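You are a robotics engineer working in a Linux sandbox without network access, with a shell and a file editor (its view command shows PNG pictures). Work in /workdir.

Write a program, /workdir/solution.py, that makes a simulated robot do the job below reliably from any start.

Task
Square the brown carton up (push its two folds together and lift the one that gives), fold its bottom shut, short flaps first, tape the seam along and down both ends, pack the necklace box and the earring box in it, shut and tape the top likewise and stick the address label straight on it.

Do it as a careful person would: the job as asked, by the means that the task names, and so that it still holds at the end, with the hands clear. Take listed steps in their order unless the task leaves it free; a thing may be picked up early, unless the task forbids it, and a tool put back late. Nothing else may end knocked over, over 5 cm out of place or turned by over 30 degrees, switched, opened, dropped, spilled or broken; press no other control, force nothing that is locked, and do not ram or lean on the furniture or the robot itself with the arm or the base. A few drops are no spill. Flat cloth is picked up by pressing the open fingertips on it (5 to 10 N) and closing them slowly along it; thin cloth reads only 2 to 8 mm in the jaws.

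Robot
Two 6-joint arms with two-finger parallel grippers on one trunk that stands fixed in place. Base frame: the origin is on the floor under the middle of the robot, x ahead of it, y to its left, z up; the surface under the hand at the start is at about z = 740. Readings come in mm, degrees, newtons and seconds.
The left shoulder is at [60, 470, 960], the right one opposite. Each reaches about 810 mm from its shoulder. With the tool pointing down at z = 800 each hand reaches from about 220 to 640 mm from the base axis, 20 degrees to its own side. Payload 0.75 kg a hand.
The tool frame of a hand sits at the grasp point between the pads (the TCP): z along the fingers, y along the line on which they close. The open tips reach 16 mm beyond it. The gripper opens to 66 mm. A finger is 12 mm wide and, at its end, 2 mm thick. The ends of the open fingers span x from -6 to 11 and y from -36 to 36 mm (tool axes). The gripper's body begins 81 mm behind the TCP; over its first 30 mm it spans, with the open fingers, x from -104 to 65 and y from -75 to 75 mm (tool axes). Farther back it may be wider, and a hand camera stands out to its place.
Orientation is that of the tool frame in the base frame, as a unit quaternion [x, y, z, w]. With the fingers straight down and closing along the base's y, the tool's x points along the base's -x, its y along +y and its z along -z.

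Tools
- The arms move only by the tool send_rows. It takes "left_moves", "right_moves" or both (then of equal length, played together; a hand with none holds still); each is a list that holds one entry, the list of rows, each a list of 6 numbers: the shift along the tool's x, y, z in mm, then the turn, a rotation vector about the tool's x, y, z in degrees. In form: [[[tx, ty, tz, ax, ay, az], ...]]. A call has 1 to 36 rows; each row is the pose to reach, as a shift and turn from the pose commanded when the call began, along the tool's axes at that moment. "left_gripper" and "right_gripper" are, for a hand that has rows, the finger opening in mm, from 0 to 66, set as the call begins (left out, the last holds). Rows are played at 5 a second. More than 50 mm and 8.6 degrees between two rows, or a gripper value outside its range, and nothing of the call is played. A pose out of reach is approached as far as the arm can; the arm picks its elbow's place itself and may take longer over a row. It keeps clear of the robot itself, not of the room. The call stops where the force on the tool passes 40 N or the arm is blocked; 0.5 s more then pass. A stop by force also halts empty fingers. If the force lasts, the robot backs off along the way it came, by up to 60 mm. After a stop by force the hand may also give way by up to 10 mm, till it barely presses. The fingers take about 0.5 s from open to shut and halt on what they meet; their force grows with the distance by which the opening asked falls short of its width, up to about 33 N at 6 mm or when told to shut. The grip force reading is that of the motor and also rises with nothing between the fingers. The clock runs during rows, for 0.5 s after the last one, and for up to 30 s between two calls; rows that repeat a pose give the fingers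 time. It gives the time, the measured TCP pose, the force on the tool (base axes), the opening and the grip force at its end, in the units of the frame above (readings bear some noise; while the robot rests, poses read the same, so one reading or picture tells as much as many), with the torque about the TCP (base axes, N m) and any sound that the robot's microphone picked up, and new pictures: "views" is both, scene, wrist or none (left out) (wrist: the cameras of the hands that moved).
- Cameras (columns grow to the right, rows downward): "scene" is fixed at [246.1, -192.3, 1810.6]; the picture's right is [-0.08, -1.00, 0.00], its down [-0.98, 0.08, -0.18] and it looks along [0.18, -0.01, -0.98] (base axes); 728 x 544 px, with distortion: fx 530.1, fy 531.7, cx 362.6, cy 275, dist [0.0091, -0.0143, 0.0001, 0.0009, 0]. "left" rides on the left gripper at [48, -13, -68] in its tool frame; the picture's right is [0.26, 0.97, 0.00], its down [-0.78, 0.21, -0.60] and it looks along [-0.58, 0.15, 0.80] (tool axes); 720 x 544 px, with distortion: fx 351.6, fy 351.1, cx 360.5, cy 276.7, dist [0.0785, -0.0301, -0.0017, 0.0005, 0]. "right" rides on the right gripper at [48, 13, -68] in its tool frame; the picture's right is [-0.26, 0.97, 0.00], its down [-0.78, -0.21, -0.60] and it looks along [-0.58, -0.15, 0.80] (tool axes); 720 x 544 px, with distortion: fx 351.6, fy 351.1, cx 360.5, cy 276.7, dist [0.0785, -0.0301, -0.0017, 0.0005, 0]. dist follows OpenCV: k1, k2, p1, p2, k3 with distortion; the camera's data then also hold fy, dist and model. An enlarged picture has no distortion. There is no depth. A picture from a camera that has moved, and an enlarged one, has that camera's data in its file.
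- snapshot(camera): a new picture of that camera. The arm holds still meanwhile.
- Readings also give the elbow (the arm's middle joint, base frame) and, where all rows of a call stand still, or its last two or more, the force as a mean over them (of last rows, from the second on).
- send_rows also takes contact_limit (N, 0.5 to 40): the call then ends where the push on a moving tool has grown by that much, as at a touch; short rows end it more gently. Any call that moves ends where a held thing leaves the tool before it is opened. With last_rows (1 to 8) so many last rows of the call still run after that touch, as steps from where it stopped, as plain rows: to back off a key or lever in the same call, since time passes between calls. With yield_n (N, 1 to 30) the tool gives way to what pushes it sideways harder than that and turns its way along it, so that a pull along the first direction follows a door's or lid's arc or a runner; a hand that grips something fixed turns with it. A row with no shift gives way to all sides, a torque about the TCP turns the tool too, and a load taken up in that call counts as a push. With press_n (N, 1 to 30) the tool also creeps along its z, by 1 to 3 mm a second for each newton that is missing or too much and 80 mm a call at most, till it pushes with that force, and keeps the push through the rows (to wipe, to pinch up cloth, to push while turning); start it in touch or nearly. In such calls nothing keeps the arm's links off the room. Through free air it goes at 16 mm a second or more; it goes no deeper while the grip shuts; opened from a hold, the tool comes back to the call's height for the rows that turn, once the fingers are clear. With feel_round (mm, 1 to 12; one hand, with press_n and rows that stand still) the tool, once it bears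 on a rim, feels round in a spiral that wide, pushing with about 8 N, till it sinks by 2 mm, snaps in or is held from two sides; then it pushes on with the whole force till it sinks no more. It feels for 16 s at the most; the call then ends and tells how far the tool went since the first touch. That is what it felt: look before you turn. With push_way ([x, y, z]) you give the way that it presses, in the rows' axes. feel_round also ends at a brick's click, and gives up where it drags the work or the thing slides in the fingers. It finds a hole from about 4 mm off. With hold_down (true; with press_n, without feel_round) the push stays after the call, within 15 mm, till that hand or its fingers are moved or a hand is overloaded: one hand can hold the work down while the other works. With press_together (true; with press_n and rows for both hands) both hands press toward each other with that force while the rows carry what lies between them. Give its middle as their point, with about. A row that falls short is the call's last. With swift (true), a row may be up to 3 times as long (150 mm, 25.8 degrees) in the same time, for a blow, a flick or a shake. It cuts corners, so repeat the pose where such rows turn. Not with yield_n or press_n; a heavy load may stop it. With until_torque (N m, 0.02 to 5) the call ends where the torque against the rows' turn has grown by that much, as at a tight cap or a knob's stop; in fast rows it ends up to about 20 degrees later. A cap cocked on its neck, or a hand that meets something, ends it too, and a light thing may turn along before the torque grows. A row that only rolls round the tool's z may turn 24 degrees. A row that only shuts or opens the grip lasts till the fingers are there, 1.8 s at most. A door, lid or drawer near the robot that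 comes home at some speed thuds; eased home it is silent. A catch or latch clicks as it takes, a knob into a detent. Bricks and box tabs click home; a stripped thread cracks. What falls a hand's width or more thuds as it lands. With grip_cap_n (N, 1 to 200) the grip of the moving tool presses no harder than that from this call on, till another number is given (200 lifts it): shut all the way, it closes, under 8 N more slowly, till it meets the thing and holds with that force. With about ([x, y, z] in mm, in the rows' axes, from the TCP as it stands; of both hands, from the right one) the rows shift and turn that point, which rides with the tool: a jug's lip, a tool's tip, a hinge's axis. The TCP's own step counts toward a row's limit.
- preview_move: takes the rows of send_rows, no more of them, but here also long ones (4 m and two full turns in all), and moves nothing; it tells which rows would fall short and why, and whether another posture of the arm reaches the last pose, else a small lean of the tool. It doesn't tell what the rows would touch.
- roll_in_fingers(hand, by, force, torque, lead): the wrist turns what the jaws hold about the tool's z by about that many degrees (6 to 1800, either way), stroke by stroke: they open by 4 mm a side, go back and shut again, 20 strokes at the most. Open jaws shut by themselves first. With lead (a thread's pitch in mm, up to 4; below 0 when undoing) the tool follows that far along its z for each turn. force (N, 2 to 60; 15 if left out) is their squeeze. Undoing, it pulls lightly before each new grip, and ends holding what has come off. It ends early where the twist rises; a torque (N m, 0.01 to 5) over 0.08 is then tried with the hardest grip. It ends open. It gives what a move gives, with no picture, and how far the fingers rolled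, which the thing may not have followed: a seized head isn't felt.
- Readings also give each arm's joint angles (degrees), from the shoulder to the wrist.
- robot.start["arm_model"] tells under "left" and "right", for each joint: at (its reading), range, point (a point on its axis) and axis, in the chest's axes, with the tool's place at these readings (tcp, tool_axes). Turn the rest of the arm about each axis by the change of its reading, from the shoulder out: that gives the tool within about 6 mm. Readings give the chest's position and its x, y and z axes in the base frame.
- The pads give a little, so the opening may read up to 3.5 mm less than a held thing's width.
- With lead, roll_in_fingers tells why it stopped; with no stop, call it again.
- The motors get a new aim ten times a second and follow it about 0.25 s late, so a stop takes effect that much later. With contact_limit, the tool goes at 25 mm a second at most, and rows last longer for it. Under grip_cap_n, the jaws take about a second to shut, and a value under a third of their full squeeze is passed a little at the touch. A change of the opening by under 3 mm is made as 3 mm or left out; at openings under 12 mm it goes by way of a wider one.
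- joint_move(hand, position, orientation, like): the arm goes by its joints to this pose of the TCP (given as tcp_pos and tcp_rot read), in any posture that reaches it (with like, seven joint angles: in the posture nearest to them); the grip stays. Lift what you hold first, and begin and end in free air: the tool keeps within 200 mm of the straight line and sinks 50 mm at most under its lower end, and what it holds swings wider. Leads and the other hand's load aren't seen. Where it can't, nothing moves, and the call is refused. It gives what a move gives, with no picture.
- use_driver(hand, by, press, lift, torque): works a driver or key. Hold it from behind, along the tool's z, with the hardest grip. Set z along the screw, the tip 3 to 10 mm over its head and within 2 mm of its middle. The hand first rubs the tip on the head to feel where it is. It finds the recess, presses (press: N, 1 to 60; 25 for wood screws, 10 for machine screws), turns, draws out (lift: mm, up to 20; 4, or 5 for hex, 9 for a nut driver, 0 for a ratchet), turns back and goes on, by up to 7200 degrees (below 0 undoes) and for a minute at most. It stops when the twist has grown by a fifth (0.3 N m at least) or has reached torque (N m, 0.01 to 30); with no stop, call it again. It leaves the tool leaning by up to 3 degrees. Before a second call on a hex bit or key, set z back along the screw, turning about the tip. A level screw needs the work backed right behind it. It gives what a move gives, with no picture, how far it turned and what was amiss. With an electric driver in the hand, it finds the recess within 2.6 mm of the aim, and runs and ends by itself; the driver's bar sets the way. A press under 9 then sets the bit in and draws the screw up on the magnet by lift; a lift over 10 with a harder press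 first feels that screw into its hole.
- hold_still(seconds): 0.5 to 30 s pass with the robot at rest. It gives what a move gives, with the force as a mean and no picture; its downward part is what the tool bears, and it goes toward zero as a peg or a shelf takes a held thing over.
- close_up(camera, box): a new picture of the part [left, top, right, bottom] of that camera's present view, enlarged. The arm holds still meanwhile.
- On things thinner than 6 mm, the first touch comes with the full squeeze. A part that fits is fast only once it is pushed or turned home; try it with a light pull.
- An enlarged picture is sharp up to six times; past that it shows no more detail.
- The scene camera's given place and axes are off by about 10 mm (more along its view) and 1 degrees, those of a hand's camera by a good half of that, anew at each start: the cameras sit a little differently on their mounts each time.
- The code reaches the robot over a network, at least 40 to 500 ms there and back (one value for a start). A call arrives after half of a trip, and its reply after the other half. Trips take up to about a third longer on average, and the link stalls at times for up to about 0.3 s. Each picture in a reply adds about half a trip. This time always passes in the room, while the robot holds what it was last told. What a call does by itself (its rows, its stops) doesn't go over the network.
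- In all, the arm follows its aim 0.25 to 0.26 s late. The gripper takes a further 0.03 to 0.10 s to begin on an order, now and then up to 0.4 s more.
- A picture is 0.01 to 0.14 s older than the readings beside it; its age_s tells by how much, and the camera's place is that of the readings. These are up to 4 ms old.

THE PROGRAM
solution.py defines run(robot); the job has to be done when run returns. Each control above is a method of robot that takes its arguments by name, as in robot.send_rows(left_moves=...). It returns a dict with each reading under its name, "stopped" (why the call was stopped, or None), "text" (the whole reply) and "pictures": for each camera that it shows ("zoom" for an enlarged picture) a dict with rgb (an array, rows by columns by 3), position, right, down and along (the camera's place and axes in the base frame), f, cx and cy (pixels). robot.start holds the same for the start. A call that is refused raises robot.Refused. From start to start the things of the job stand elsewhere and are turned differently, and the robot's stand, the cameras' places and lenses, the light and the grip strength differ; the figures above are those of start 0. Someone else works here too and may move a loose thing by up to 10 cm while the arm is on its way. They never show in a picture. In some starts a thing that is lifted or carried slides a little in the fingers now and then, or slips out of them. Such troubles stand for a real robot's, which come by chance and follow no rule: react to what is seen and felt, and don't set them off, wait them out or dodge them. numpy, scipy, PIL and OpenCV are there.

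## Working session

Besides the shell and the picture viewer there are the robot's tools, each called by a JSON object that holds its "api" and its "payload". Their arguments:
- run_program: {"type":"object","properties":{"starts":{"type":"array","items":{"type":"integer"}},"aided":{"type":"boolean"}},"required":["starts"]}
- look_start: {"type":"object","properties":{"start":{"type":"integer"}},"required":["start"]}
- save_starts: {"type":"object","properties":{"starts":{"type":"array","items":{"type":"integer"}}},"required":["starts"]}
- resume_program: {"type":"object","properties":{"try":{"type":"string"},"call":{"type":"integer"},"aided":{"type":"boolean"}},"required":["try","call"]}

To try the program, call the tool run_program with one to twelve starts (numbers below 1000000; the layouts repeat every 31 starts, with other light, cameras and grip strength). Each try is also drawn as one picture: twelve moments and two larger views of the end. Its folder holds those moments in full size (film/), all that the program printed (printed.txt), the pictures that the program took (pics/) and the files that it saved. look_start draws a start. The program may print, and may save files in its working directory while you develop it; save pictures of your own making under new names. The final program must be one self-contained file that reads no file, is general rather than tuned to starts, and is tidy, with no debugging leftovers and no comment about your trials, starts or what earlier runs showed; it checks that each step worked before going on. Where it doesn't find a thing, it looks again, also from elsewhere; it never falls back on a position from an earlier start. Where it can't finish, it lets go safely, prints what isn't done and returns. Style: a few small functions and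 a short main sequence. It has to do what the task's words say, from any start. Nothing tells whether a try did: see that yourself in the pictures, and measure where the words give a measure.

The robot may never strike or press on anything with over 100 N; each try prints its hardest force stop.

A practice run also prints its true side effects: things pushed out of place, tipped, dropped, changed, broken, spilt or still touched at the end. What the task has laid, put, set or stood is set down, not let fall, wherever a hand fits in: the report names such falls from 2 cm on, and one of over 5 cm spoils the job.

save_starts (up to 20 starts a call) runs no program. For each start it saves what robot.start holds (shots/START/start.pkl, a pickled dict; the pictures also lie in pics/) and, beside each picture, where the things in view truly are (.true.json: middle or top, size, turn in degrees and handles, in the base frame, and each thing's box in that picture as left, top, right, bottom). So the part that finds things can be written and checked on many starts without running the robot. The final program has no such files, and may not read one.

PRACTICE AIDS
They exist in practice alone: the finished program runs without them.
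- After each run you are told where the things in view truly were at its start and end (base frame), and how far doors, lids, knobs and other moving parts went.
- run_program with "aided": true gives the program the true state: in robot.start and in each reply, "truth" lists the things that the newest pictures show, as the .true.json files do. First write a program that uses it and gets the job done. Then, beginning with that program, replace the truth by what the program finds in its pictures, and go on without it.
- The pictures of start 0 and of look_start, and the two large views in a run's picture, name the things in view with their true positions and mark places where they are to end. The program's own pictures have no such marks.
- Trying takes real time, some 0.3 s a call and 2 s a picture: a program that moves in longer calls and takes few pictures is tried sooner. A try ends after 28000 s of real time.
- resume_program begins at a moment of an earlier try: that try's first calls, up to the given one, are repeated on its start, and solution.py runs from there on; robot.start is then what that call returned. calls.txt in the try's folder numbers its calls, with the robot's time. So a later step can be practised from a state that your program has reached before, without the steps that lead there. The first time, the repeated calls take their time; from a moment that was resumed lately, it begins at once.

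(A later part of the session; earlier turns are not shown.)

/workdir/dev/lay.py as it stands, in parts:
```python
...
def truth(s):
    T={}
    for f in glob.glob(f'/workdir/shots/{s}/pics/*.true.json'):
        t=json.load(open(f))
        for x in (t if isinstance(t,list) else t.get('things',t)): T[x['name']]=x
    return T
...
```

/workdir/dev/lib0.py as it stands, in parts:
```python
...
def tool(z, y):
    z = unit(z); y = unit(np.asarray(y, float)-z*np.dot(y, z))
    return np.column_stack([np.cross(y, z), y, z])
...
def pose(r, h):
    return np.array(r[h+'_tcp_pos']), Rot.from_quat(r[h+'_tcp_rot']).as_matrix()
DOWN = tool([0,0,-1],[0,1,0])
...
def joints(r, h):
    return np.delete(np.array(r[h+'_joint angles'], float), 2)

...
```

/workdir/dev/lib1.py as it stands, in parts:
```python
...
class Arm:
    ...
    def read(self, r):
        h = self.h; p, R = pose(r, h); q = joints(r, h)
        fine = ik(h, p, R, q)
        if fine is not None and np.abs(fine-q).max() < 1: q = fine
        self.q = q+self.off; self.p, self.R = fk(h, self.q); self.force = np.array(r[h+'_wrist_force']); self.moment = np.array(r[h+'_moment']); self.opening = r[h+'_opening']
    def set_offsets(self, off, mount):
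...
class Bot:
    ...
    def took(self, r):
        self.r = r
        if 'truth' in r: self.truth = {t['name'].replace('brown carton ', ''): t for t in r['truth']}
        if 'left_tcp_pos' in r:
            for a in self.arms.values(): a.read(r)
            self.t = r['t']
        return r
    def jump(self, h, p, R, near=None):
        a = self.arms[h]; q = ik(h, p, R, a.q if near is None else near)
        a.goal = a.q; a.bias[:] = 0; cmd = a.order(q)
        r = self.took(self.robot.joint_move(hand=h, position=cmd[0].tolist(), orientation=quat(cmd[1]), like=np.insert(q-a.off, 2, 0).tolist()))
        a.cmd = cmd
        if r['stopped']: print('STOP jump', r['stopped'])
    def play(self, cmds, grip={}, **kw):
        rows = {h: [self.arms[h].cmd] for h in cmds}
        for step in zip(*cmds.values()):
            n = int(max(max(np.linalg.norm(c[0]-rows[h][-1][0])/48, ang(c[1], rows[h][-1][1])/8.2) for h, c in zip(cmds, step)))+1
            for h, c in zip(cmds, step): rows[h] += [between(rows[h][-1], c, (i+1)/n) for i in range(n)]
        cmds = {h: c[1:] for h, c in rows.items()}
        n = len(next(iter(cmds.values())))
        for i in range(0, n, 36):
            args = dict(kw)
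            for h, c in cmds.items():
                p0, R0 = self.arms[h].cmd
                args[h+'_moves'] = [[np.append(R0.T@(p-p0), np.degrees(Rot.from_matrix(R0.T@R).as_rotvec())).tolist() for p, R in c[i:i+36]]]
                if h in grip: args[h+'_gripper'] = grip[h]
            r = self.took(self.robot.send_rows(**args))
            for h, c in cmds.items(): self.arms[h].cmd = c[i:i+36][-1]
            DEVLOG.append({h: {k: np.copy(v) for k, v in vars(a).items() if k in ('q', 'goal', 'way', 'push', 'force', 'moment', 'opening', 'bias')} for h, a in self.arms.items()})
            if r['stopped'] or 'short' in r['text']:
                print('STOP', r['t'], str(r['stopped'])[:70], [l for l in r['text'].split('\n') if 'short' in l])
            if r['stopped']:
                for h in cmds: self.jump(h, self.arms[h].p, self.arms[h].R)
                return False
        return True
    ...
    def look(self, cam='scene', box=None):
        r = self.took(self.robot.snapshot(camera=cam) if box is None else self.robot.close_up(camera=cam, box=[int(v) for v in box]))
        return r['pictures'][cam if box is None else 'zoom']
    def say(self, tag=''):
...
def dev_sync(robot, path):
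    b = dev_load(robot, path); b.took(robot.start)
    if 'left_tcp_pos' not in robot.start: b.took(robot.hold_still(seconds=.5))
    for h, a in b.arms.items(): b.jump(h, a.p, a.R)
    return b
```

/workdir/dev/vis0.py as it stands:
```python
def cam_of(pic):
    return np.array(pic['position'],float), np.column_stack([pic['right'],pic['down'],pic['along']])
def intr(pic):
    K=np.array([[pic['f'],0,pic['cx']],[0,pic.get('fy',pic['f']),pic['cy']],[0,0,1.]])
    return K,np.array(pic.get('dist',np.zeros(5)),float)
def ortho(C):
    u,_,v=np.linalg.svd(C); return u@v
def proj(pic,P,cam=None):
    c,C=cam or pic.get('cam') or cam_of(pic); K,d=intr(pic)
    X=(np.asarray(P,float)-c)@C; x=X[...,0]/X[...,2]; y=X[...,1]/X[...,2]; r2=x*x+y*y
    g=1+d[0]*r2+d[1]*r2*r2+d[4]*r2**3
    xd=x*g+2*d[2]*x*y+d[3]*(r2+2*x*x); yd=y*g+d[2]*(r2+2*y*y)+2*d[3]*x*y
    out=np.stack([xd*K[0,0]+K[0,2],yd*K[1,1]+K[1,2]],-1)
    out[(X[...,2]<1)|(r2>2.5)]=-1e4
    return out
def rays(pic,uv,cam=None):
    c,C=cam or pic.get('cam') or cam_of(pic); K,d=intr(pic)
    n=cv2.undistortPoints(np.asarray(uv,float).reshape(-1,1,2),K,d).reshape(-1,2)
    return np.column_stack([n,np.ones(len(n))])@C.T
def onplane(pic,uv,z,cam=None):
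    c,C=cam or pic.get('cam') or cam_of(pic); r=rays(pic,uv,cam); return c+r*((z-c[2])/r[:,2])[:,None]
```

View /workdir/pics/a.png

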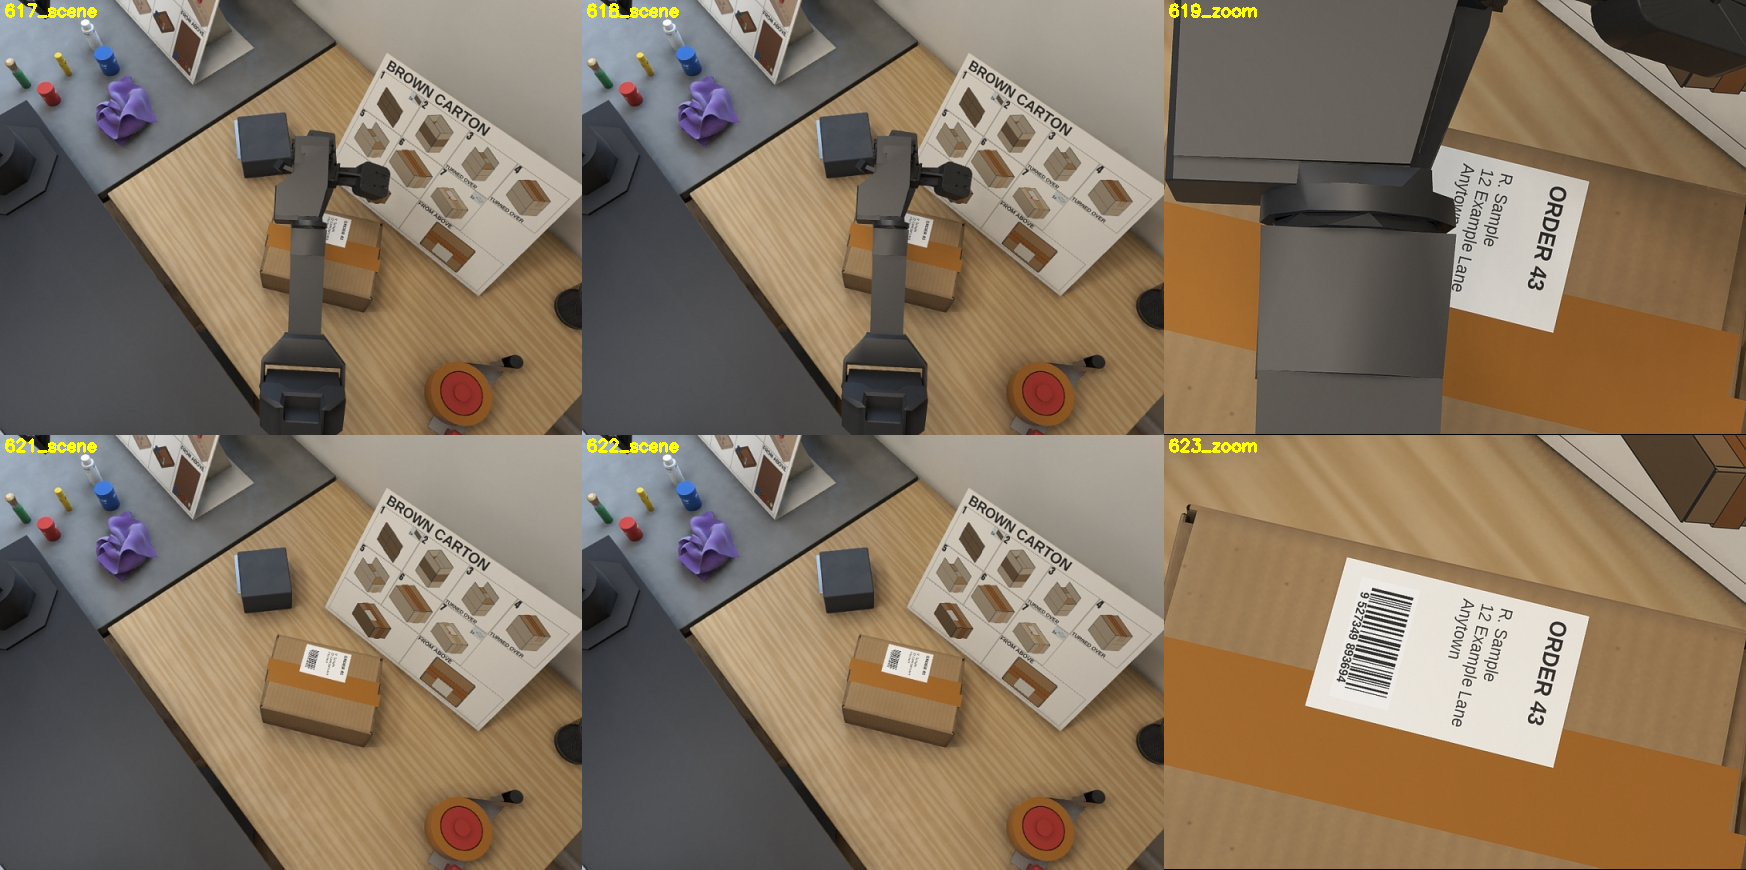

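```bash
mkdir -p /workdir/src && cd /workdir/src && cat > s1_geometry.py <<'E'
"""Square a flat carton, tape its bottom, pack two boxes, tape its top and label it.

Lengths are in mm, angles in degrees, forces in newtons. A pose is (position, rotation matrix) in the base frame.
"""
import itertools

import cv2
import numpy as np
from scipy.optimize import least_squares, minimize
from scipy.spatial.transform import Rotation

X, Y, Z = np.eye(3)
TABLE = 740


class Trouble(Exception):
    """A step can't go on as planned."""


class NoWay(Trouble):
    """An arm can't reach a pose, or not without touching something."""


class Dropped(Trouble):
    """What a hand held has left its fingers."""


# ---------------------------------------------------------------- geometry

def sin(deg):
    return np.sin(np.radians(deg))


def cos(deg):
    return np.cos(np.radians(deg))


def wrap(deg, period=360):
    return (deg + period / 2) % period - period / 2


def norm(v):
    return np.linalg.norm(v)


def unit(v):
    return np.asarray(v, float) / norm(v)


def heading(v):
    return np.degrees(np.arctan2(v[1], v[0]))


def cross(a, b):
    return np.array([a[1] * b[2] - a[2] * b[1], a[2] * b[0] - a[0] * b[2], a[0] * b[1] - a[1] * b[0]])


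def rx(deg):
    c, s = cos(deg), sin(deg)
    return np.array([[1, 0, 0], [0, c, -s], [0, s, c]])


def ry(deg):
    c, s = cos(deg), sin(deg)
    return np.array([[c, 0, s], [0, 1, 0], [-s, 0, c]])


def rz(deg):
    c, s = cos(deg), sin(deg)
    return np.array([[c, -s, 0], [s, c, 0], [0, 0, 1]])


def frame(z, y):
    """Axes with this z, and a y as near to the given one as can be."""
    z = unit(z)
    y = unit(y - z * np.dot(y, z))
    return np.column_stack([cross(y, z), y, z])


def angle_between(A, B):
    return np.degrees(np.arccos(np.clip((np.sum(A * B) - 1) / 2, -1, 1)))


def turn_between(A, B):
    return Rotation.from_matrix(A.T @ B).as_rotvec()


def between(a, b, t):
    return a[0] + (b[0] - a[0]) * t, a[1] @ Rotation.from_rotvec(turn_between(a[1], b[1]) * t).as_matrix()


def shifted(pose, by):
    return pose[0] + by, pose[1]


def wrench(force, lever):
    return np.r_[force, cross(lever, force) / 1000]


DOWN = frame(-Z, Y)


def aimed(bearing, dip, roll=0):
    """A tool that points along the bearing and dips. Without roll it closes level and its motor is on top."""
    return rz(bearing) @ ry(dip - 90) @ DOWN @ rz(roll)


def tip_at(point, R, force=np.zeros(3), side=0):
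    """Pose that puts the fingertips' end at the point, with the load of a force that acts on them there."""
    lever = R @ [4, side, 16]
    return point - lever, R, wrench(force, lever)


# ---------------------------------------------------------------- the arms' kinematics

SIDE = {'left': 1, 'right': -1}
UPPER_ARM, FOREARM, HAND = 305.9, 300.0, 199.8
LOWEST, HIGHEST = np.array([[-175., -104, 2, -175, -105, -175], [175, 70, 178, 175, 126, 175]])
FLANGE = ry(90)


def other(hand):
    return 'left' if hand == 'right' else 'right'


def shoulder(hand):
    return np.array([60., 470 * SIDE[hand], 960])


def chain(hand, q):
    """The tool's pose, the joints' axes and a point on each."""
    s, base = SIDE[hand], shoulder(hand)
    turret = rz(-s * q[0])
    elbow = base + turret @ ry(q[1] - 78.75)[:, 0] * UPPER_ARM
    fore = turret @ ry(q[1] + q[2] - 90)
    wrist = elbow + fore[:, 0] * FOREARM
    fork = fore @ rx(-s * q[3])
    R = fork @ ry(q[4]) @ rx(-s * q[5]) @ FLANGE
    axes = np.array([-s * Z, turret[:, 1], turret[:, 1], -s * fore[:, 0], fork[:, 1], -s * R[:, 2]])
    return wrist + R[:, 2] * HAND, R, axes, np.array([base, base, elbow, wrist, wrist, wrist])


def forward(hand, q):
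    return chain(hand, q)[:2]


def postures(hand, p, R):
    """The joint angles that reach a pose, with the wrist bent either way."""
    s = SIDE[hand]
    w = p - R[:, 2] * HAND - shoulder(hand)
    d = norm(w)
    if not 20 < d < UPPER_ARM + FOREARM - .5:
        return []
    bearing, rise = heading(w), np.degrees(np.arcsin(w[2] / d))
    upper = rise + np.degrees(np.arccos((UPPER_ARM ** 2 + d * d - FOREARM ** 2) / (2 * UPPER_ARM * d)))
    fore = rise - np.degrees(np.arccos((FOREARM ** 2 + d * d - UPPER_ARM ** 2) / (2 * FOREARM * d)))
    M = (rz(bearing) @ ry(-fore)).T @ R @ FLANGE.T
    a, b, c = heading([-M[2, 0], M[1, 0]]), np.degrees(np.arccos(np.clip(M[0, 0], -1, 1))), heading([M[0, 2], M[0, 1]])
    arm = [-s * bearing, 78.75 - upper, 11.25 + upper - fore]
    return [np.array(arm + [wrap(-s * (a + k)), sign * b, wrap(-s * (c + k))]) for k, sign in ((0, 1), (180, -1))]


def inverse(hand, pose, near):
    return min(postures(hand, *pose[:2]), key=lambda q: np.abs(q - near).sum(), default=None)


def joint_margin(q):
    return -99 if q is None else min((q - LOWEST).min(), (HIGHEST - q).min(), q[2] - 12)


SAG = np.array([0, -.22, -.11, -.67, -.66, 0])
GIVE = np.array([.18, .18, .2, .75, .75, 2.3])
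FRICTION, LOAD_FRICTION = np.array([[.17, .49, .12, .14, .17, .15], [0, .09, .09, 0, 0, 0]])


def joint_lag(hand, q, way, load):
    """How far the soft joints must be told beyond q, given the way they last moved and the load on the tool."""
    p, R, axes, points = chain(hand, q)
    _, _, elbow, wrist = points[:4]
    masses = ((.8, (points[0] + elbow) / 2, 2), (.3, elbow * .7 + wrist * .3, 3), (.4, elbow * .2 + wrist * .8, 4),
              (.15, wrist + R[:, 2] * 50, 5), (.55, p - R @ [10, 0, 105], 6))
    own = np.zeros(6)
    for mass, place, count in masses:
        own[:count] += mass * .00981 * (np.cross(place - points, -Z) * axes).sum(1)[:count]
    extra = np.cross(axes, p - points) @ load[:3] / 1000 + axes @ load[3:]
    return SAG * own - GIVE * extra + way * (FRICTION + LOAD_FRICTION * np.abs(own + extra))


E
cat > s2_robot.py <<'E'
# ---------------------------------------------------------------- moving and looking

class Arm:
    """An arm in true poses: its readings and commands are corrected for joint offsets, sag and friction."""

    def __init__(self, hand):
        self.hand, self.command = hand, None
        self.offsets, self.mount, self.bias, self.way, self.load = np.zeros((5, 6))
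        self.weight, self.weight_at = 0, np.zeros(3)

    def read(self, reply):
        hand = self.hand
        self.told = np.array(reply[hand + '_tcp_pos']), Rotation.from_quat(reply[hand + '_tcp_rot']).as_matrix()
        coarse = np.delete(np.array(reply[hand + '_joint angles'], float), 2)
        fine = inverse(hand, self.told, coarse)
        self.q = (fine if fine is not None and np.abs(fine - coarse).max() < 1 else coarse) + self.offsets
        self.opening = reply[hand + '_opening']

    @property
    def pose(self):
        return forward(self.hand, self.q)

    @property
    def aim(self):
        return forward(self.hand, self.goal)

    def order(self, q, load=np.zeros(6)):
        """Make q the goal and give the pose to command for it."""
        self.way = np.clip(self.way + (q - self.goal) / .15, -1, 1)
        self.goal, self.load = q, load
        load = load + wrench(-Z * self.weight, self.aim[1] @ self.weight_at)
        return forward(self.hand, q - self.offsets + joint_lag(self.hand, q, self.way, load) + self.bias)


class Bot:
    """Both arms, the cameras and the microphone."""

    def __init__(self, robot):
        self.robot, self.sounds, self.scene_error = robot, [], np.zeros(6)
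        self.arms = {hand: Arm(hand) for hand in SIDE}
        self.left, self.right = self.arms.values()
        for arm in self.arms.values():
            arm.read(robot.start)

    def call(self, control, **arguments):
        try:
            reply = getattr(self.robot, control)(**arguments)
        except self.robot.Refused as refusal:
            raise NoWay(f'{control} was refused: {refusal}') from None
        if 'left_tcp_pos' in reply:
            for arm in self.arms.values():
                arm.read(reply)
        self.sounds += (reply.get('heard') or '').replace(',', ' ').split()
        return reply

    def jump(self, hand, q=None):
        """Go to q by the joints, or stay. Afterwards the commanded pose is known."""
        arm = self.arms[hand]
        arm.goal, arm.bias = arm.q, np.zeros(6)
        q = arm.q if q is None else q
        p, R = arm.command = arm.order(q)
        try:
            self.call('joint_move', hand=hand, position=p.tolist(), like=np.insert(q - arm.offsets, 2, 0).tolist(),
                      orientation=Rotation.from_matrix(R).as_quat().tolist())
        except NoWay:
            arm.goal, arm.command = arm.q, arm.told

    def play(self, commands, grips=None):
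        """Send commanded poses, a list for each hand that moves, in rows that the robot accepts."""
        rows = {hand: [self.arms[hand].command] for hand in commands}
        for step in zip(*commands.values()):
            pairs = [(row[-1], pose) for row, pose in zip(rows.values(), step)]
            parts = 1 + int(max(max(norm(a[0] - b[0]) / 48, angle_between(a[1], b[1]) / 8.2) for a, b in pairs))
            for row, (a, b) in zip(rows.values(), pairs):
                row += [between(a, b, (k + 1) / parts) for k in range(parts)]
        for first in range(1, max(map(len, rows.values())), 36):
            arguments = {hand + '_gripper': opening for hand, opening in (grips or {}).items()}
            for hand, row in rows.items():
                (p0, R0), poses = self.arms[hand].command, row[first:first + 36]
                arguments[hand + '_moves'] = [[[*R0.T @ (p - p0), *np.degrees(turn_between(R0, R))] for p, R in poses]]
            try:
                stop = self.call('send_rows', **arguments)['stopped']
            except NoWay as refusal:
                stop = str(refusal)
            if stop:
                for hand in SIDE:
                    self.jump(hand)
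                raise (Dropped if 'left the tool' in stop else Trouble)(stop.split(';')[0])
            for hand, row in rows.items():
                self.arms[hand].command = row[first:first + 36][-1]

    def follow(self, paths, speed=20, turn=5):
        """Move straight through poses, at so many mm and degrees a row. A pose's third part is its expected load."""
        last = {hand: (*self.arms[hand].aim, self.arms[hand].load, self.arms[hand].goal) for hand in paths}
        steps = {hand: [] for hand in paths}
        for stage in zip(*paths.values()):
            pairs = [(last[hand], (*pose, np.zeros(6))[:3]) for hand, pose in zip(paths, stage)]
            parts = max(max(norm(a[0] - b[0]) / speed, angle_between(a[1], b[1]) / turn, norm(a[2] - b[2]) / 2)
                        for a, b in pairs)
            for hand, (a, b) in zip(paths, pairs):
                q = a[3]
                for t in np.linspace(0, 1, int(parts) + 2)[1:]:
                    q = inverse(hand, between(a, b, t), q)
                    if q is None or (q < LOWEST).any() or (q > HIGHEST).any():
                        raise NoWay(f'the {hand} hand does not reach {b[0].round()}')
                    steps[hand].append((q, a[2] + (b[2] - a[2]) * t))
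                last[hand] = (*b, q)
        self.play({hand: [self.arms[hand].order(*step) for step in way] for hand, way in steps.items()})

    def go(self, hand, *poses, **pace):
        self.follow({hand: poses}, **pace)

    def swing(self, goals, grips=None):
        """Move each hand's joints evenly to its goal."""
        rows = 1
        for hand, q in goals.items():
            poses = [forward(hand, step) for step in np.linspace(self.arms[hand].goal, q, 13)]
            rows = max(rows, *(12 * max(norm(a[0] - b[0]) / 34, angle_between(a[1], b[1]) / 6.5)
                               for a, b in zip(poses, poses[1:])))
        ways = {hand: [*np.linspace(self.arms[hand].goal, q, int(rows) + 2)[1:], q] for hand, q in goals.items()}
        self.play({hand: [self.arms[hand].order(q) for q in way] for hand, way in ways.items()}, grips)

    def grip(self, hand, opening):
        self.play({hand: [self.arms[hand].command] * 2}, {hand: opening})

    def wait(self, seconds):
        self.call('hold_still', seconds=seconds)

    def settle(self, hand, within=1.2):
        """In free air, take out what the joints still lack of their goal."""
        arm = self.arms[hand]
        for _ in range(3):
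            miss = arm.goal - arm.q
            if norm(arm.aim[0] - arm.pose[0]) < within and np.abs(miss).max() < .6:
                return
            large = np.abs(miss) > .06
            arm.bias = arm.bias + np.where(large & (miss * arm.way > 0), miss * .9, 0)
            arm.way = np.where(large, np.sign(miss), arm.way)
            self.play({hand: [arm.order(arm.goal, arm.load)] * 2})

    def view(self, camera='scene', box=None):
        if box is None:
            picture = self.call('snapshot', camera=camera)['pictures'][camera]
        else:
            picture = self.call('close_up', camera=camera, box=[int(v) for v in box])['pictures']['zoom']
        arm = self.arms.get(camera)
        view = View(picture, camera, arm and arm.q - arm.offsets)
        view.eye = view.corrected(*((arm.offsets, arm.mount) if arm else (None, self.scene_error)))
        view.arms = {hand: (arm.q, arm.opening) for hand, arm in self.arms.items()}
        return view


class View:
    """A picture and its camera. The eye is the camera's true place and axes."""

    def __init__(self, picture, camera, q):
        self.rgb, self.camera, self.q = np.ascontiguousarray(picture['rgb']), camera, q
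        self.size = np.array(self.rgb.shape[1::-1])
        self.focal = np.array([picture['f'], picture.get('fy', picture['f'])])
        self.middle = np.array([picture['cx'], picture['cy']])
        self.lens = np.array(picture.get('dist', np.zeros(5)), float)
        axes = Rotation.from_matrix(np.column_stack([picture[k] for k in ('right', 'down', 'along')])).as_matrix()
        self.eye = self.told = np.array(picture['position'], float), axes

    def corrected(self, offsets, mount):
        place, axes = self.told
        if self.q is None:
            return place + mount[:3], Rotation.from_rotvec(np.radians(mount[3:])).as_matrix() @ axes
        (p0, R0), (p1, R1) = forward(self.camera, self.q), forward(self.camera, self.q + offsets)
        return p1 + R1 @ (R0.T @ (place - p0) + mount[:3]), R1 @ rx(mount[3]) @ ry(mount[4]) @ R0.T @ axes

    def pixels(self, points, eye=None):
        place, axes = eye or self.eye
        k1, k2, p1, p2, k3 = self.lens
        local = (np.asarray(points, float) - place) @ axes
        depth = np.maximum(local[..., 2], 1e-3)
        x, y = local[..., 0] / depth, local[..., 1] / depth
        r2 = x * x + y * y
        gain = 1 + r2 * (k1 + r2 * (k2 + r2 * k3))
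        bent = [x * gain + 2 * p1 * x * y + p2 * (r2 + 2 * x * x), y * gain + p1 * (r2 + 2 * y * y) + 2 * p2 * x * y]
        return np.where((r2 < 2.5)[..., None], np.stack(bent, -1) * self.focal + self.middle, -1e4)

    def on_plane(self, pixels, point, normal=Z, eye=None):
        place, axes = eye or self.eye
        K = np.array([[self.focal[0], 0, self.middle[0]], [0, self.focal[1], self.middle[1]], [0, 0, 1]])
        flat = cv2.undistortPoints(np.asarray(pixels, float).reshape(-1, 1, 2), K, self.lens).reshape(-1, 2)
        rays = np.column_stack([flat, np.ones(len(flat))]) @ axes.T
        return place + rays * ((point - place) @ normal / (rays @ normal))[:, None]

    def sample(self, points, image=None):
        """The picture, or a map of its size, at a grid of points in the room."""
        uv = self.pixels(points).astype(np.float32)
        return cv2.remap(self.rgb if image is None else image, uv[..., 0], uv[..., 1], cv2.INTER_LINEAR)

    def box_round(self, points):
        uv = self.pixels(points)
        return np.r_[np.clip(uv.min(0), 0, self.size - 40), np.clip(uv.max(0), 40, self.size)]


E
cat > s3_room.py <<'E'
# ---------------------------------------------------------------- keeping clear of things

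class Box:
    def __init__(self, centre, R, size):
        self.centre, self.R, self.half = np.asarray(centre, float), R, np.asarray(size, float) / 2

    @property
    def yaw(self):
        return heading(self.R[:, 0])

    def at(self, x, y, z):
        return self.centre + self.R @ [x, y, z]

    def moved(self, p, R):
        return Box(p + R @ self.centre, R @ self.R, self.half * 2)

    def grown(self, by):
        return Box(self.centre, self.R, (self.half + by) * 2)

    def skin(self, step=1e3):
        """Points on its surface; without a step, its corners."""
        grid = np.stack(np.meshgrid(*[np.linspace(-1, 1, int(2 * h / step) + 2) for h in self.half]), -1).reshape(-1, 3)
        return self.centre + (grid[np.abs(grid).max(1) > .999] * self.half) @ self.R.T


def span(low, high):
    return Box(np.add(low, high) / 2, np.eye(3), np.abs(np.subtract(high, low)))


def rod(a, b, width):
    return Box((a + b) / 2, frame(b - a, np.array([.1, .2, 1])), (width, width, norm(b - a)))


def gaps(points, boxes, radii=0):
    """How far balls round the points keep from each box."""
    local = points @ np.hstack([box.R for box in boxes]) - np.concatenate([box.centre @ box.R for box in boxes])
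    beyond = (np.abs(local) - np.concatenate([box.half for box in boxes])).reshape(len(points), -1, 3)
    outside = np.maximum(beyond, 0)
    depth = np.minimum(np.maximum(np.maximum(beyond[..., 0], beyond[..., 1]), beyond[..., 2]), 0)
    return (np.sqrt(np.einsum('ijk,ijk->ij', outside, outside)) + depth - np.reshape(radii, (-1, 1))).min(0)


PLATFORM = span((-400, -650, 633), (175, 650, 835))
GRIPPER = [span((-22, -75, -103), (22, 75, -81)), span((-104, -22, -111), (-22, 22, -96)),
           span((-125, -22, -145), (-22, 22, -111)), span((22, -24, -92), (65, 24, -66)),
           span((-32, -32, -200), (32, 32, -103))]
GRIPPER_SKIN = np.vstack([box.skin(14) for box in GRIPPER])
FINGER = np.linspace(np.linspace([(-1, 0, 16), (-1, 2, 16)], [(9, 0, 16), (9, 2, 16)], 3),
                     np.linspace([(-34, 4, -62), (-34, 33, -62)], [(31, 4, -62), (31, 33, -62)], 3), 8).reshape(-1, 3)
SWEEP = np.array([10, 9, 7, 3.5, 3.5, 2.5])


def arm_boxes(hand, q, opening):
    p, R, _, points = chain(hand, q)
    w = opening / 2
    fingers = [span((-34, -w - 33, -81), (31, w + 33, -25)), span((-17, -w - 17, -25), (20, w + 17, 16))]
    return [box.moved(p, R) for box in GRIPPER + fingers] + [rod(*points[2:4], 76), rod(*points[1:3], 80)]


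def clearances(hand, q, opening, room, load=None, touching=False):
    """How far the arm and its load keep from each box. Touching, the fingertips may go somewhat into them."""
    p, R, _, points = chain(hand, q)
    finger = FINGER + Y * opening / 2
    slack = -18 * np.clip((finger[:, 2] + 50) / 66, 0, 1) * touching
    hard = GRIPPER_SKIN if load is None else np.vstack([GRIPPER_SKIN, load])
    links = np.vstack([np.linspace(points[3], points[2], 9), np.linspace(points[2], points[1], 7)[1:5]])
    balls = np.vstack([p + np.vstack([finger, finger * [1, -1, 1], hard]) @ R.T, links])
    return gaps(balls, room, np.r_[slack, slack, np.zeros(len(hard)), np.full(len(links), 42)])


def trace(hand, poses, q):
    """Joint angles through the poses, from q on, or None where the arm can't follow smoothly."""
    way = []
    for last, pose in zip(poses[:1] + poses, poses):
        parts = 1 + int(angle_between(last[1], pose[1]) / 15)
        for k in range(1, parts + 1):
            new = inverse(hand, pose if k == parts else between(last, pose, k / parts), q)
            if joint_margin(new) < 2 or new[4] * np.sign(q[4]) < 12 or np.abs(new - q).max() > 60:
                return None
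            q = new
        way.append(q)
    return way


class Plan:
    """Of the options (key: poses) for a hand, the one that leaves most room. Rooms: one for all poses, or one each."""

    def __init__(self, hand, options, opening, rooms, load=None, bar=-25):
        self.hand, self.opening, self.score, self.joints = hand, opening, bar, None
        for key, poses in options.items():
            for first in postures(hand, *poses[0][:2]):
                way = trace(hand, poses, first)
                score = self.rate(way, rooms if isinstance(rooms[0], list) else [rooms] * len(poses), load)
                if score > self.score:
                    self.score, self.key, self.poses, self.joints = score, key, poses, way
        if self.joints is None:
            raise NoWay(f'the {hand} hand has no room to work')

    def rate(self, way, rooms, load):
        if way is None:
            return -np.inf
        cost = max(max(0, 20 - joint_margin(q)) * .6 + max(0, 25 - abs(q[4])) * .5 for q in way)
        cost += .03 * np.abs(np.diff(way, axis=0)).sum() + .02 * abs(way[0][3])
        score = 30 - cost
        for q, room in list(zip(way, rooms))[::-1]:
            if score > self.score:
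                score = min(score, clearances(self.hand, q, self.opening, room, load, True).min() - cost)
        return score

    def boxes(self):
        return [box for q in self.joints for box in arm_boxes(self.hand, q, self.opening)]


def route(hand, a, b, opening, room, load=None):
    """Joint angles to pass on a free way from a to b."""
    ends = [(q, clearances(hand, q, opening, room, load) - 3) for q in (a, b)]

    def free(u, v):
        for t in sorted(np.linspace(0, 1, int(np.abs(v - u) @ SWEEP / 30) + 2)[1:], key=lambda t: abs(t - .6)):
            q = u + (v - u) * t
            need = np.minimum(25, np.minimum(*(gap + np.abs(q - end) @ SWEEP * .04 for end, gap in ends)))
            if (clearances(hand, q, opening, room, load) < need).any():
                return False
        return True

    def raised(q, by):
        up = inverse(hand, shifted(forward(hand, q), by * Z), q)
        if joint_margin(up) > 2 and np.abs(up - q).max() < 60:
            return up
        return np.clip(q - [0, by / 8, 0, 0, 0, 0], LOWEST + 2, HIGHEST - 2)

    for via in [[]] + [[raised(q, by) for q in qs] for by in (60, 130, 220) for qs in ((a,), (b,), (a, b))]:
        if all(free(u, v) for u, v in zip([a] + via, via + [b])):
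            return via + [b]
    way = random_route(a, b, free)
    if way is None:
        raise NoWay(f'the {hand} arm has no free way')
    short = []
    while len(way) > 1:
        way = way[next(i for i in range(len(way) - 1, 0, -1) if i == 1 or free(way[0], way[i])):]
        short.append(way[0])
    return short


def random_route(a, b, free):
    """Grow trees of free steps from both ends till they meet."""
    rng, trees = np.random.default_rng(0), ([[a]], [[b]])

    def nearest(tree, q):
        return min(tree, key=lambda way: np.abs(way[-1] - q) @ SWEEP)

    for k in range(1500):
        aim = a + (b - a) * rng.random() + rng.normal([0, -15, 0, 0, 0, 0], [25, 25, 25, 40, 35, 40])
        aim = np.clip(aim, LOWEST + 3, HIGHEST - 3)
        way = nearest(trees[k % 2], aim)
        step = aim - way[-1]
        q = way[-1] + step * min(1, rng.choice([60, 200, 500]) / (np.abs(step) @ SWEEP))
        if free(way[-1], q):
            trees[k % 2].append(way + [q])
            rest = nearest(trees[1 - k % 2], q)
            if free(q, rest[-1]):
                return (way + [q] + rest[::-1])[::1 - 2 * (k % 2)]
    return None


def travel(bot, hand, q, room, opening=None, load=None):
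    """Take an arm to q, clear of the room and of the other arm."""
    arm, mate = bot.arms[hand], bot.arms[other(hand)]
    room = room + arm_boxes(mate.hand, mate.goal, mate.opening)
    for via in route(hand, arm.goal, q, arm.opening if opening is None else opening, room, load):
        bot.swing({hand: via}, None if opening is None else {hand: opening})
    if np.abs(arm.q - q).max() > 12:
        bot.jump(hand, q)


def approach(bot, plan, room):
    travel(bot, plan.hand, plan.joints[0], room, plan.opening)


def rise(bot, hands, height):
    """Lift hands straight up, or also toward their shoulders as far as their reach asks."""
    def above(arm):
        home = unit((shoulder(arm.hand) - arm.aim[0]) * [1, 1, 0])
        poses = [shifted(arm.aim, Z * height + home * back) for back in range(0, 96, 12)]
        return next((pose for pose in poses if joint_margin(inverse(arm.hand, pose, arm.goal)) > 4), arm.aim)

    bot.follow({hand: [above(bot.arms[hand])] for hand in hands}, speed=12)


E
cat > s4_calib.py <<'E'
# ---------------------------------------------------------------- calibration on the leaflet

PARKED = {'left': np.array([-10., -25, 110, 0, 90, 0]), 'right': np.array([-25., -25, 110, 0, 90, 0])}
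GLANCES = {'right': [((280, -480, 1160), -50), ((470, -480, 1160), 100), ((280, 50, 1040), 150),
                     ((280, 50, 1160), 50), ((280, -80, 1040), -50)],
           'left': [((470, 120, 1040), 0), ((380, 120, 1160), -100), ((280, -150, 1160), -100),
                    ((470, -20, 940), 0), ((280, -20, 1160), 150)]}
ERROR_SPREAD = np.array([1, .6, .6, 2, 2, 3, 8, 8, 8, .5, .5] * 2 + [15, 15, 15, 1.2, 1.2, 1.2, 150, 15, .05])


def eye_pose(hand, place, target, roll=0, dip=12):
    """Tool pose that puts the hand's camera at the place, with the target so many degrees above its axis."""
    s = SIDE[hand]
    mount = frame([-.58, .15 * s, .8], np.array([-.78, .21 * s, -.6]))
    R = frame(np.subtract(target, place), Z) @ rz(roll) @ rx(-dip) @ mount.T
    return place - R @ [48, -13 * s, -68], R


def leaflet_axes(yaw=0, slope=30):
    return rz(yaw) @ ry(slope) @ frame(X, -Z)


def match_spots(a, b, spots):
    """Where spots of one grey picture lie in another that is nearly aligned with it."""
    def peak(before, at, after):
        return .5 * (before - after) / min(before - 2 * at + after, -1e-9)

    found = []
    for x, y in spots:
        fit = cv2.matchTemplate(b[y - 15:y + 16, x - 15:x + 16], a[y - 11:y + 12, x - 11:x + 12], cv2.TM_CCOEFF_NORMED)
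        j, i = np.unravel_index(fit.argmax(), fit.shape)
        if fit[j, i] > .9 and 0 < min(i, j) and max(i, j) < 8:
            found.append([(x, y), (x + i - 4 + peak(*fit[j, i - 1:i + 2]), y + j - 4 + peak(*fit[j - 1:j + 2, i]))])
    return np.array(found, float).reshape(-1, 2, 2).transpose(1, 0, 2)


def match_leaflet(first, view, leaflet):
    """Pixels of the same spots of the leaflet in two views, or None."""
    size = np.array([760, 520])
    grid = np.dstack(np.meshgrid(*map(np.arange, size))).astype(float)

    def place(xy):
        return leaflet[0] + (xy - size / 2) @ leaflet[1][:, :2].T

    def flat(source, xy):
        return cv2.cvtColor(source.sample(place(xy)), cv2.COLOR_RGB2GRAY)

    def mapping(here, there, within):
        H, good = cv2.findHomography(here, there, cv2.RANSAC, within) if len(here) >= 15 else (None, None)
        return (H, good.ravel() > 0) if H is not None and good.sum() >= 15 else (None, None)

    a, sift = flat(first, grid), cv2.SIFT_create(contrastThreshold=.02)
    (keys_a, marks_a), (keys_b, marks_b) = (sift.detectAndCompute(image, None) for image in (a, flat(view, grid)))
    if min(len(keys_a), len(keys_b)) < 20:
        return None
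    pairs = [m for m, second in cv2.BFMatcher().knnMatch(marks_a, marks_b, 2) if m.distance < .8 * second.distance]
    H, _ = mapping(np.array([keys_a[m.queryIdx].pt for m in pairs]), np.array([keys_b[m.trainIdx].pt for m in pairs]), 2)
    spots = cv2.goodFeaturesToTrack(a, 300, .02, 9).reshape(-1, 2).astype(int)
    spots = spots[((spots >= 16) & (spots < size - 16)).all(1)]
    for _ in range(2):
        if H is None:
            return None
        b = flat(view, cv2.perspectiveTransform(grid, H))
        here, there = match_spots(*(cv2.GaussianBlur(image, (0, 0), 1) for image in (a, b)), spots)
        there = cv2.perspectiveTransform(there[None], H)[0] if len(there) else there
        H, good = mapping(here, there, .7)
    return None if H is None else (first.pixels(place(here[good])), view.pixels(place(there[good])))


def fit_errors(first, matches, middle):
    """Joint offsets and camera errors for each camera, the leaflet's plane, and the miss that remains in pixels."""
    def errors(x):
        return {'left': (x[:6], x[6:11]), 'right': (x[11:17], x[17:22]), 'scene': (None, x[22:28])}

    def spots(x, pixels):
        normal = leaflet_axes(x[29], 30 + x[30])[:, 2]
        return first.on_plane(pixels, middle + x[28] * X, normal, first.corrected(*errors(x)[first.camera]))

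    def misses(scaled):
        x = scaled * ERROR_SPREAD
        return np.concatenate([(view.pixels(spots(x, here), view.corrected(*errors(x)[view.camera])) - there).ravel()
                               for view, here, there in matches] + [scaled])

    rough = least_squares(misses, np.zeros(len(ERROR_SPREAD)), max_nfev=15)
    fit = least_squares(misses, rough.x, loss='soft_l1', f_scale=.5, max_nfev=15)
    x = fit.x * ERROR_SPREAD
    points = spots(x, np.vstack([here for _, here, _ in matches]))
    return errors(x), (np.median(points, 0), leaflet_axes(x[29], 30 + x[30])), np.median(np.abs(fit.fun))


def calibrate(bot):
    """Look at the leaflet from many postures to learn how joints and cameras truly stand. Gives its plane."""
    leaflet, matches = (np.array([740., -200, 870]), leaflet_axes()), []

    def glance(hand, place, roll, dip=12):
        for q in postures(hand, *eye_pose(hand, place, leaflet[0], roll, dip))[:1]:
            if joint_margin(q) > 2:
                bot.swing({hand: q})
                return bot.view(hand)
        return None

    def add(view):
        match = view and match_leaflet(first, view, leaflet)
        matches.extend([(view, *match)] if match else [])

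    bot.swing(PARKED)
    first = glance('right', (300, -250, 1040), 0, 20)
    for hand, glances in GLANCES.items():
        for place, roll in glances:
            add(glance(hand, place, roll))
            if len(matches) == 2:
                leaflet = fit_errors(first, matches, leaflet[0])[1]
        bot.swing({hand: PARKED[hand]})
    add(bot.view('scene', bot.view().box_round(Box(*leaflet, (440, 320, 0)).skin())))
    cameras = [view.camera for view, _, _ in matches]
    if min(cameras.count('left'), cameras.count('right'), 3 * cameras.count('scene')) < 3:
        raise Trouble('the leaflet was not seen well enough to calibrate the cameras')
    errors, leaflet, miss = fit_errors(first, matches, leaflet[0])
    if miss > .8:
        raise Trouble('the views of the leaflet do not agree')
    for hand, arm in bot.arms.items():
        change = errors[hand][0] - arm.offsets
        arm.q, arm.goal, (arm.offsets, arm.mount) = arm.q + change, arm.goal + change, errors[hand]
    bot.scene_error = errors['scene'][1]
    return leaflet


E
cat > dv_hooks.py <<'E'
# ---- DEV HOOKS
import pickle, time, copy, traceback, os
np.set_printoptions(precision=1, suppress=True, linewidth=200)
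class Log:
    def __init__(self, robot):
        self.robot = robot; self.start = robot.start; self.Refused = robot.Refused; self.n = 0; self.truth = {}; self.t = robot.start.get('t', 0); self.views = []
        self.took(robot.start)
    def took(self, r):
        if 'truth' in r: self.last = {t['name'].replace('brown carton ', ''): t for t in r['truth']}; self.truth.update(self.last)
        if r.get('t'): self.t = r['t']
    def __getattr__(self, name):
        def f(**kw):
            try: r = getattr(self.robot, name)(**kw)
            finally: self.n += 1
            self.took(r); self.reply = r
            if r.get('stopped'): print(f'  STOP {self.t:.0f}s call {self.n}', str(r['stopped'])[:90])
            if 'short' in r['text']: print(f'  SHORT {self.t:.0f}s call {self.n}', [l[:150] for l in r['text'].split('\n') if 'short' in l])
            return r
        return f
_view = Bot.view
def _logged_view(self, camera='scene', box=None):
    v = _view(self, camera, box); log = self.robot
    if isinstance(log, Log):
        d = dict(vars(v)); d['rgb'] = None; d.update(truth=copy.deepcopy(getattr(log, 'last', {})), zoom=box is not None, call=log.n, tag=getattr(log, 'tag', ''), t=log.t)
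        log.views.append(d); v.index = len(log.views)-1
    return v
Bot.view = _logged_view
def dump_views(log): pickle.dump(log.views, open('views.pkl', 'wb'))
E
cat > dv_survey.py <<'E'
def run(robot):
    log = Log(robot); bot = Bot(log); t0 = time.process_time()
    try:
        for hand in SIDE: bot.jump(hand)
        global fit_errors
        fe = fit_errors
        def fit_errors(first, matches, middle):
            r = fe(first, matches, middle)
            if matches[-1][0].camera == 'scene' or len(matches) > 5: print([(v.camera[0], len(a)) for v, a, b in matches], round(r[2], 2))
            return r
        log.tag = 'cal'; leaflet = calibrate(bot)
        pickle.dump(({h: dict(vars(a)) for h, a in bot.arms.items()}, bot.scene_error, leaflet), open('cal.pkl', 'wb'))
        print('call', log.n, 'leaflet', leaflet[0], heading(leaflet[1][:, 2]), 'cpu', round(time.process_time()-t0))
        log.tag = 'survey'; v = bot.view()
        for lo, hi in (((240, -440, 740), (700, 110, 760)), ((250, -100, 740), (700, 400, 820)), ((250, -680, 740), (760, -330, 800))):
            bot.view('scene', v.box_round(span(lo, hi).skin()))
        for hand, place, target in (('right', (330, -250, 1130), (460, -170, 740)), ('left', (330, 170, 1130), (460, 110, 740)), ('left', (330, -20, 1130), (460, -130, 740))):
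            plan = Plan(hand, {r: [eye_pose(hand, place, target, r, 14)] for r in range(-180, 180, 30)}, 66, [PLATFORM])
            bot.swing({hand: plan.joints[0]}); bot.view(hand); bot.swing({hand: PARKED[hand]})
    finally: dump_views(log)
E
cat > /workdir/mks <<'E'
#!/bin/sh
cd /workdir; cat src/s[0-9]_*.py $(for f in "$@"; do echo src/dv_$f.py; done) > solution.py; python3 -m py_compile solution.py
E
chmod +x /workdir/mks; cd /workdir; ./mks hooks survey; python3 - <<'E'
exec(open('/workdir/solution.py').read())
old={}; exec(open('dev/lib0.py').read()+open('dev/vis0.py').read()+open('dev/lib1.py').read()+open('dev/calib.py').read()+open('dev/col.py').read(),old)
rng=np.random.default_rng(1)
for h in SIDE:
    q=rng.uniform(-60,60,6)+[0,0,90,0,0,0]
    print(np.abs(forward(h,q)[0]-old['fk'](h,q)[0]).max(),np.abs(forward(h,q)[1]-old['fk'](h,q)[1]).max(),np.abs(inverse(h,forward(h,q),q)-q).max())
    w=rng.uniform(-1,1,6); l=rng.normal(size=6)
    print(np.abs(joint_lag(h,q,w,l)-old['lag'](h,q,w,l)).max())
    a,b=eye_pose(h,(280,50,1040),np.array([740,-200,870.]),30,12),old['eye_pose'](h,np.array((280,50,1040.)),np.array([740,-200,870.]),30,12); print(a[0]-b[0],angle_between(a[1],b[1]))
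    print(clearances(h,q,30,[PLATFORM],None,True),old['clearances'](h,q,30,[old['span']((-400,-650,633),(175,650,835))],None,True))
print(np.abs(leaflet_axes(5,30)-old['board_frame'](0,5,30)[1]).max(), np.abs(aimed(20,30,40)-old['aimed'](20,30,40)).max())
E
```

```text
0.0 5.551115123125783e-17 7.105427357601002e-14
0.0
[ 0.1  0.2 -0. ] 0.1900407536582047
[125.6] [125.6]
0.0 5.551115123125783e-17 2.984279490192421e-13
4.440892098500626e-16
[-0.1 -0.1 -0.2] 0.190040753654369
[180.4] [180.4]
0.0 0.0
```

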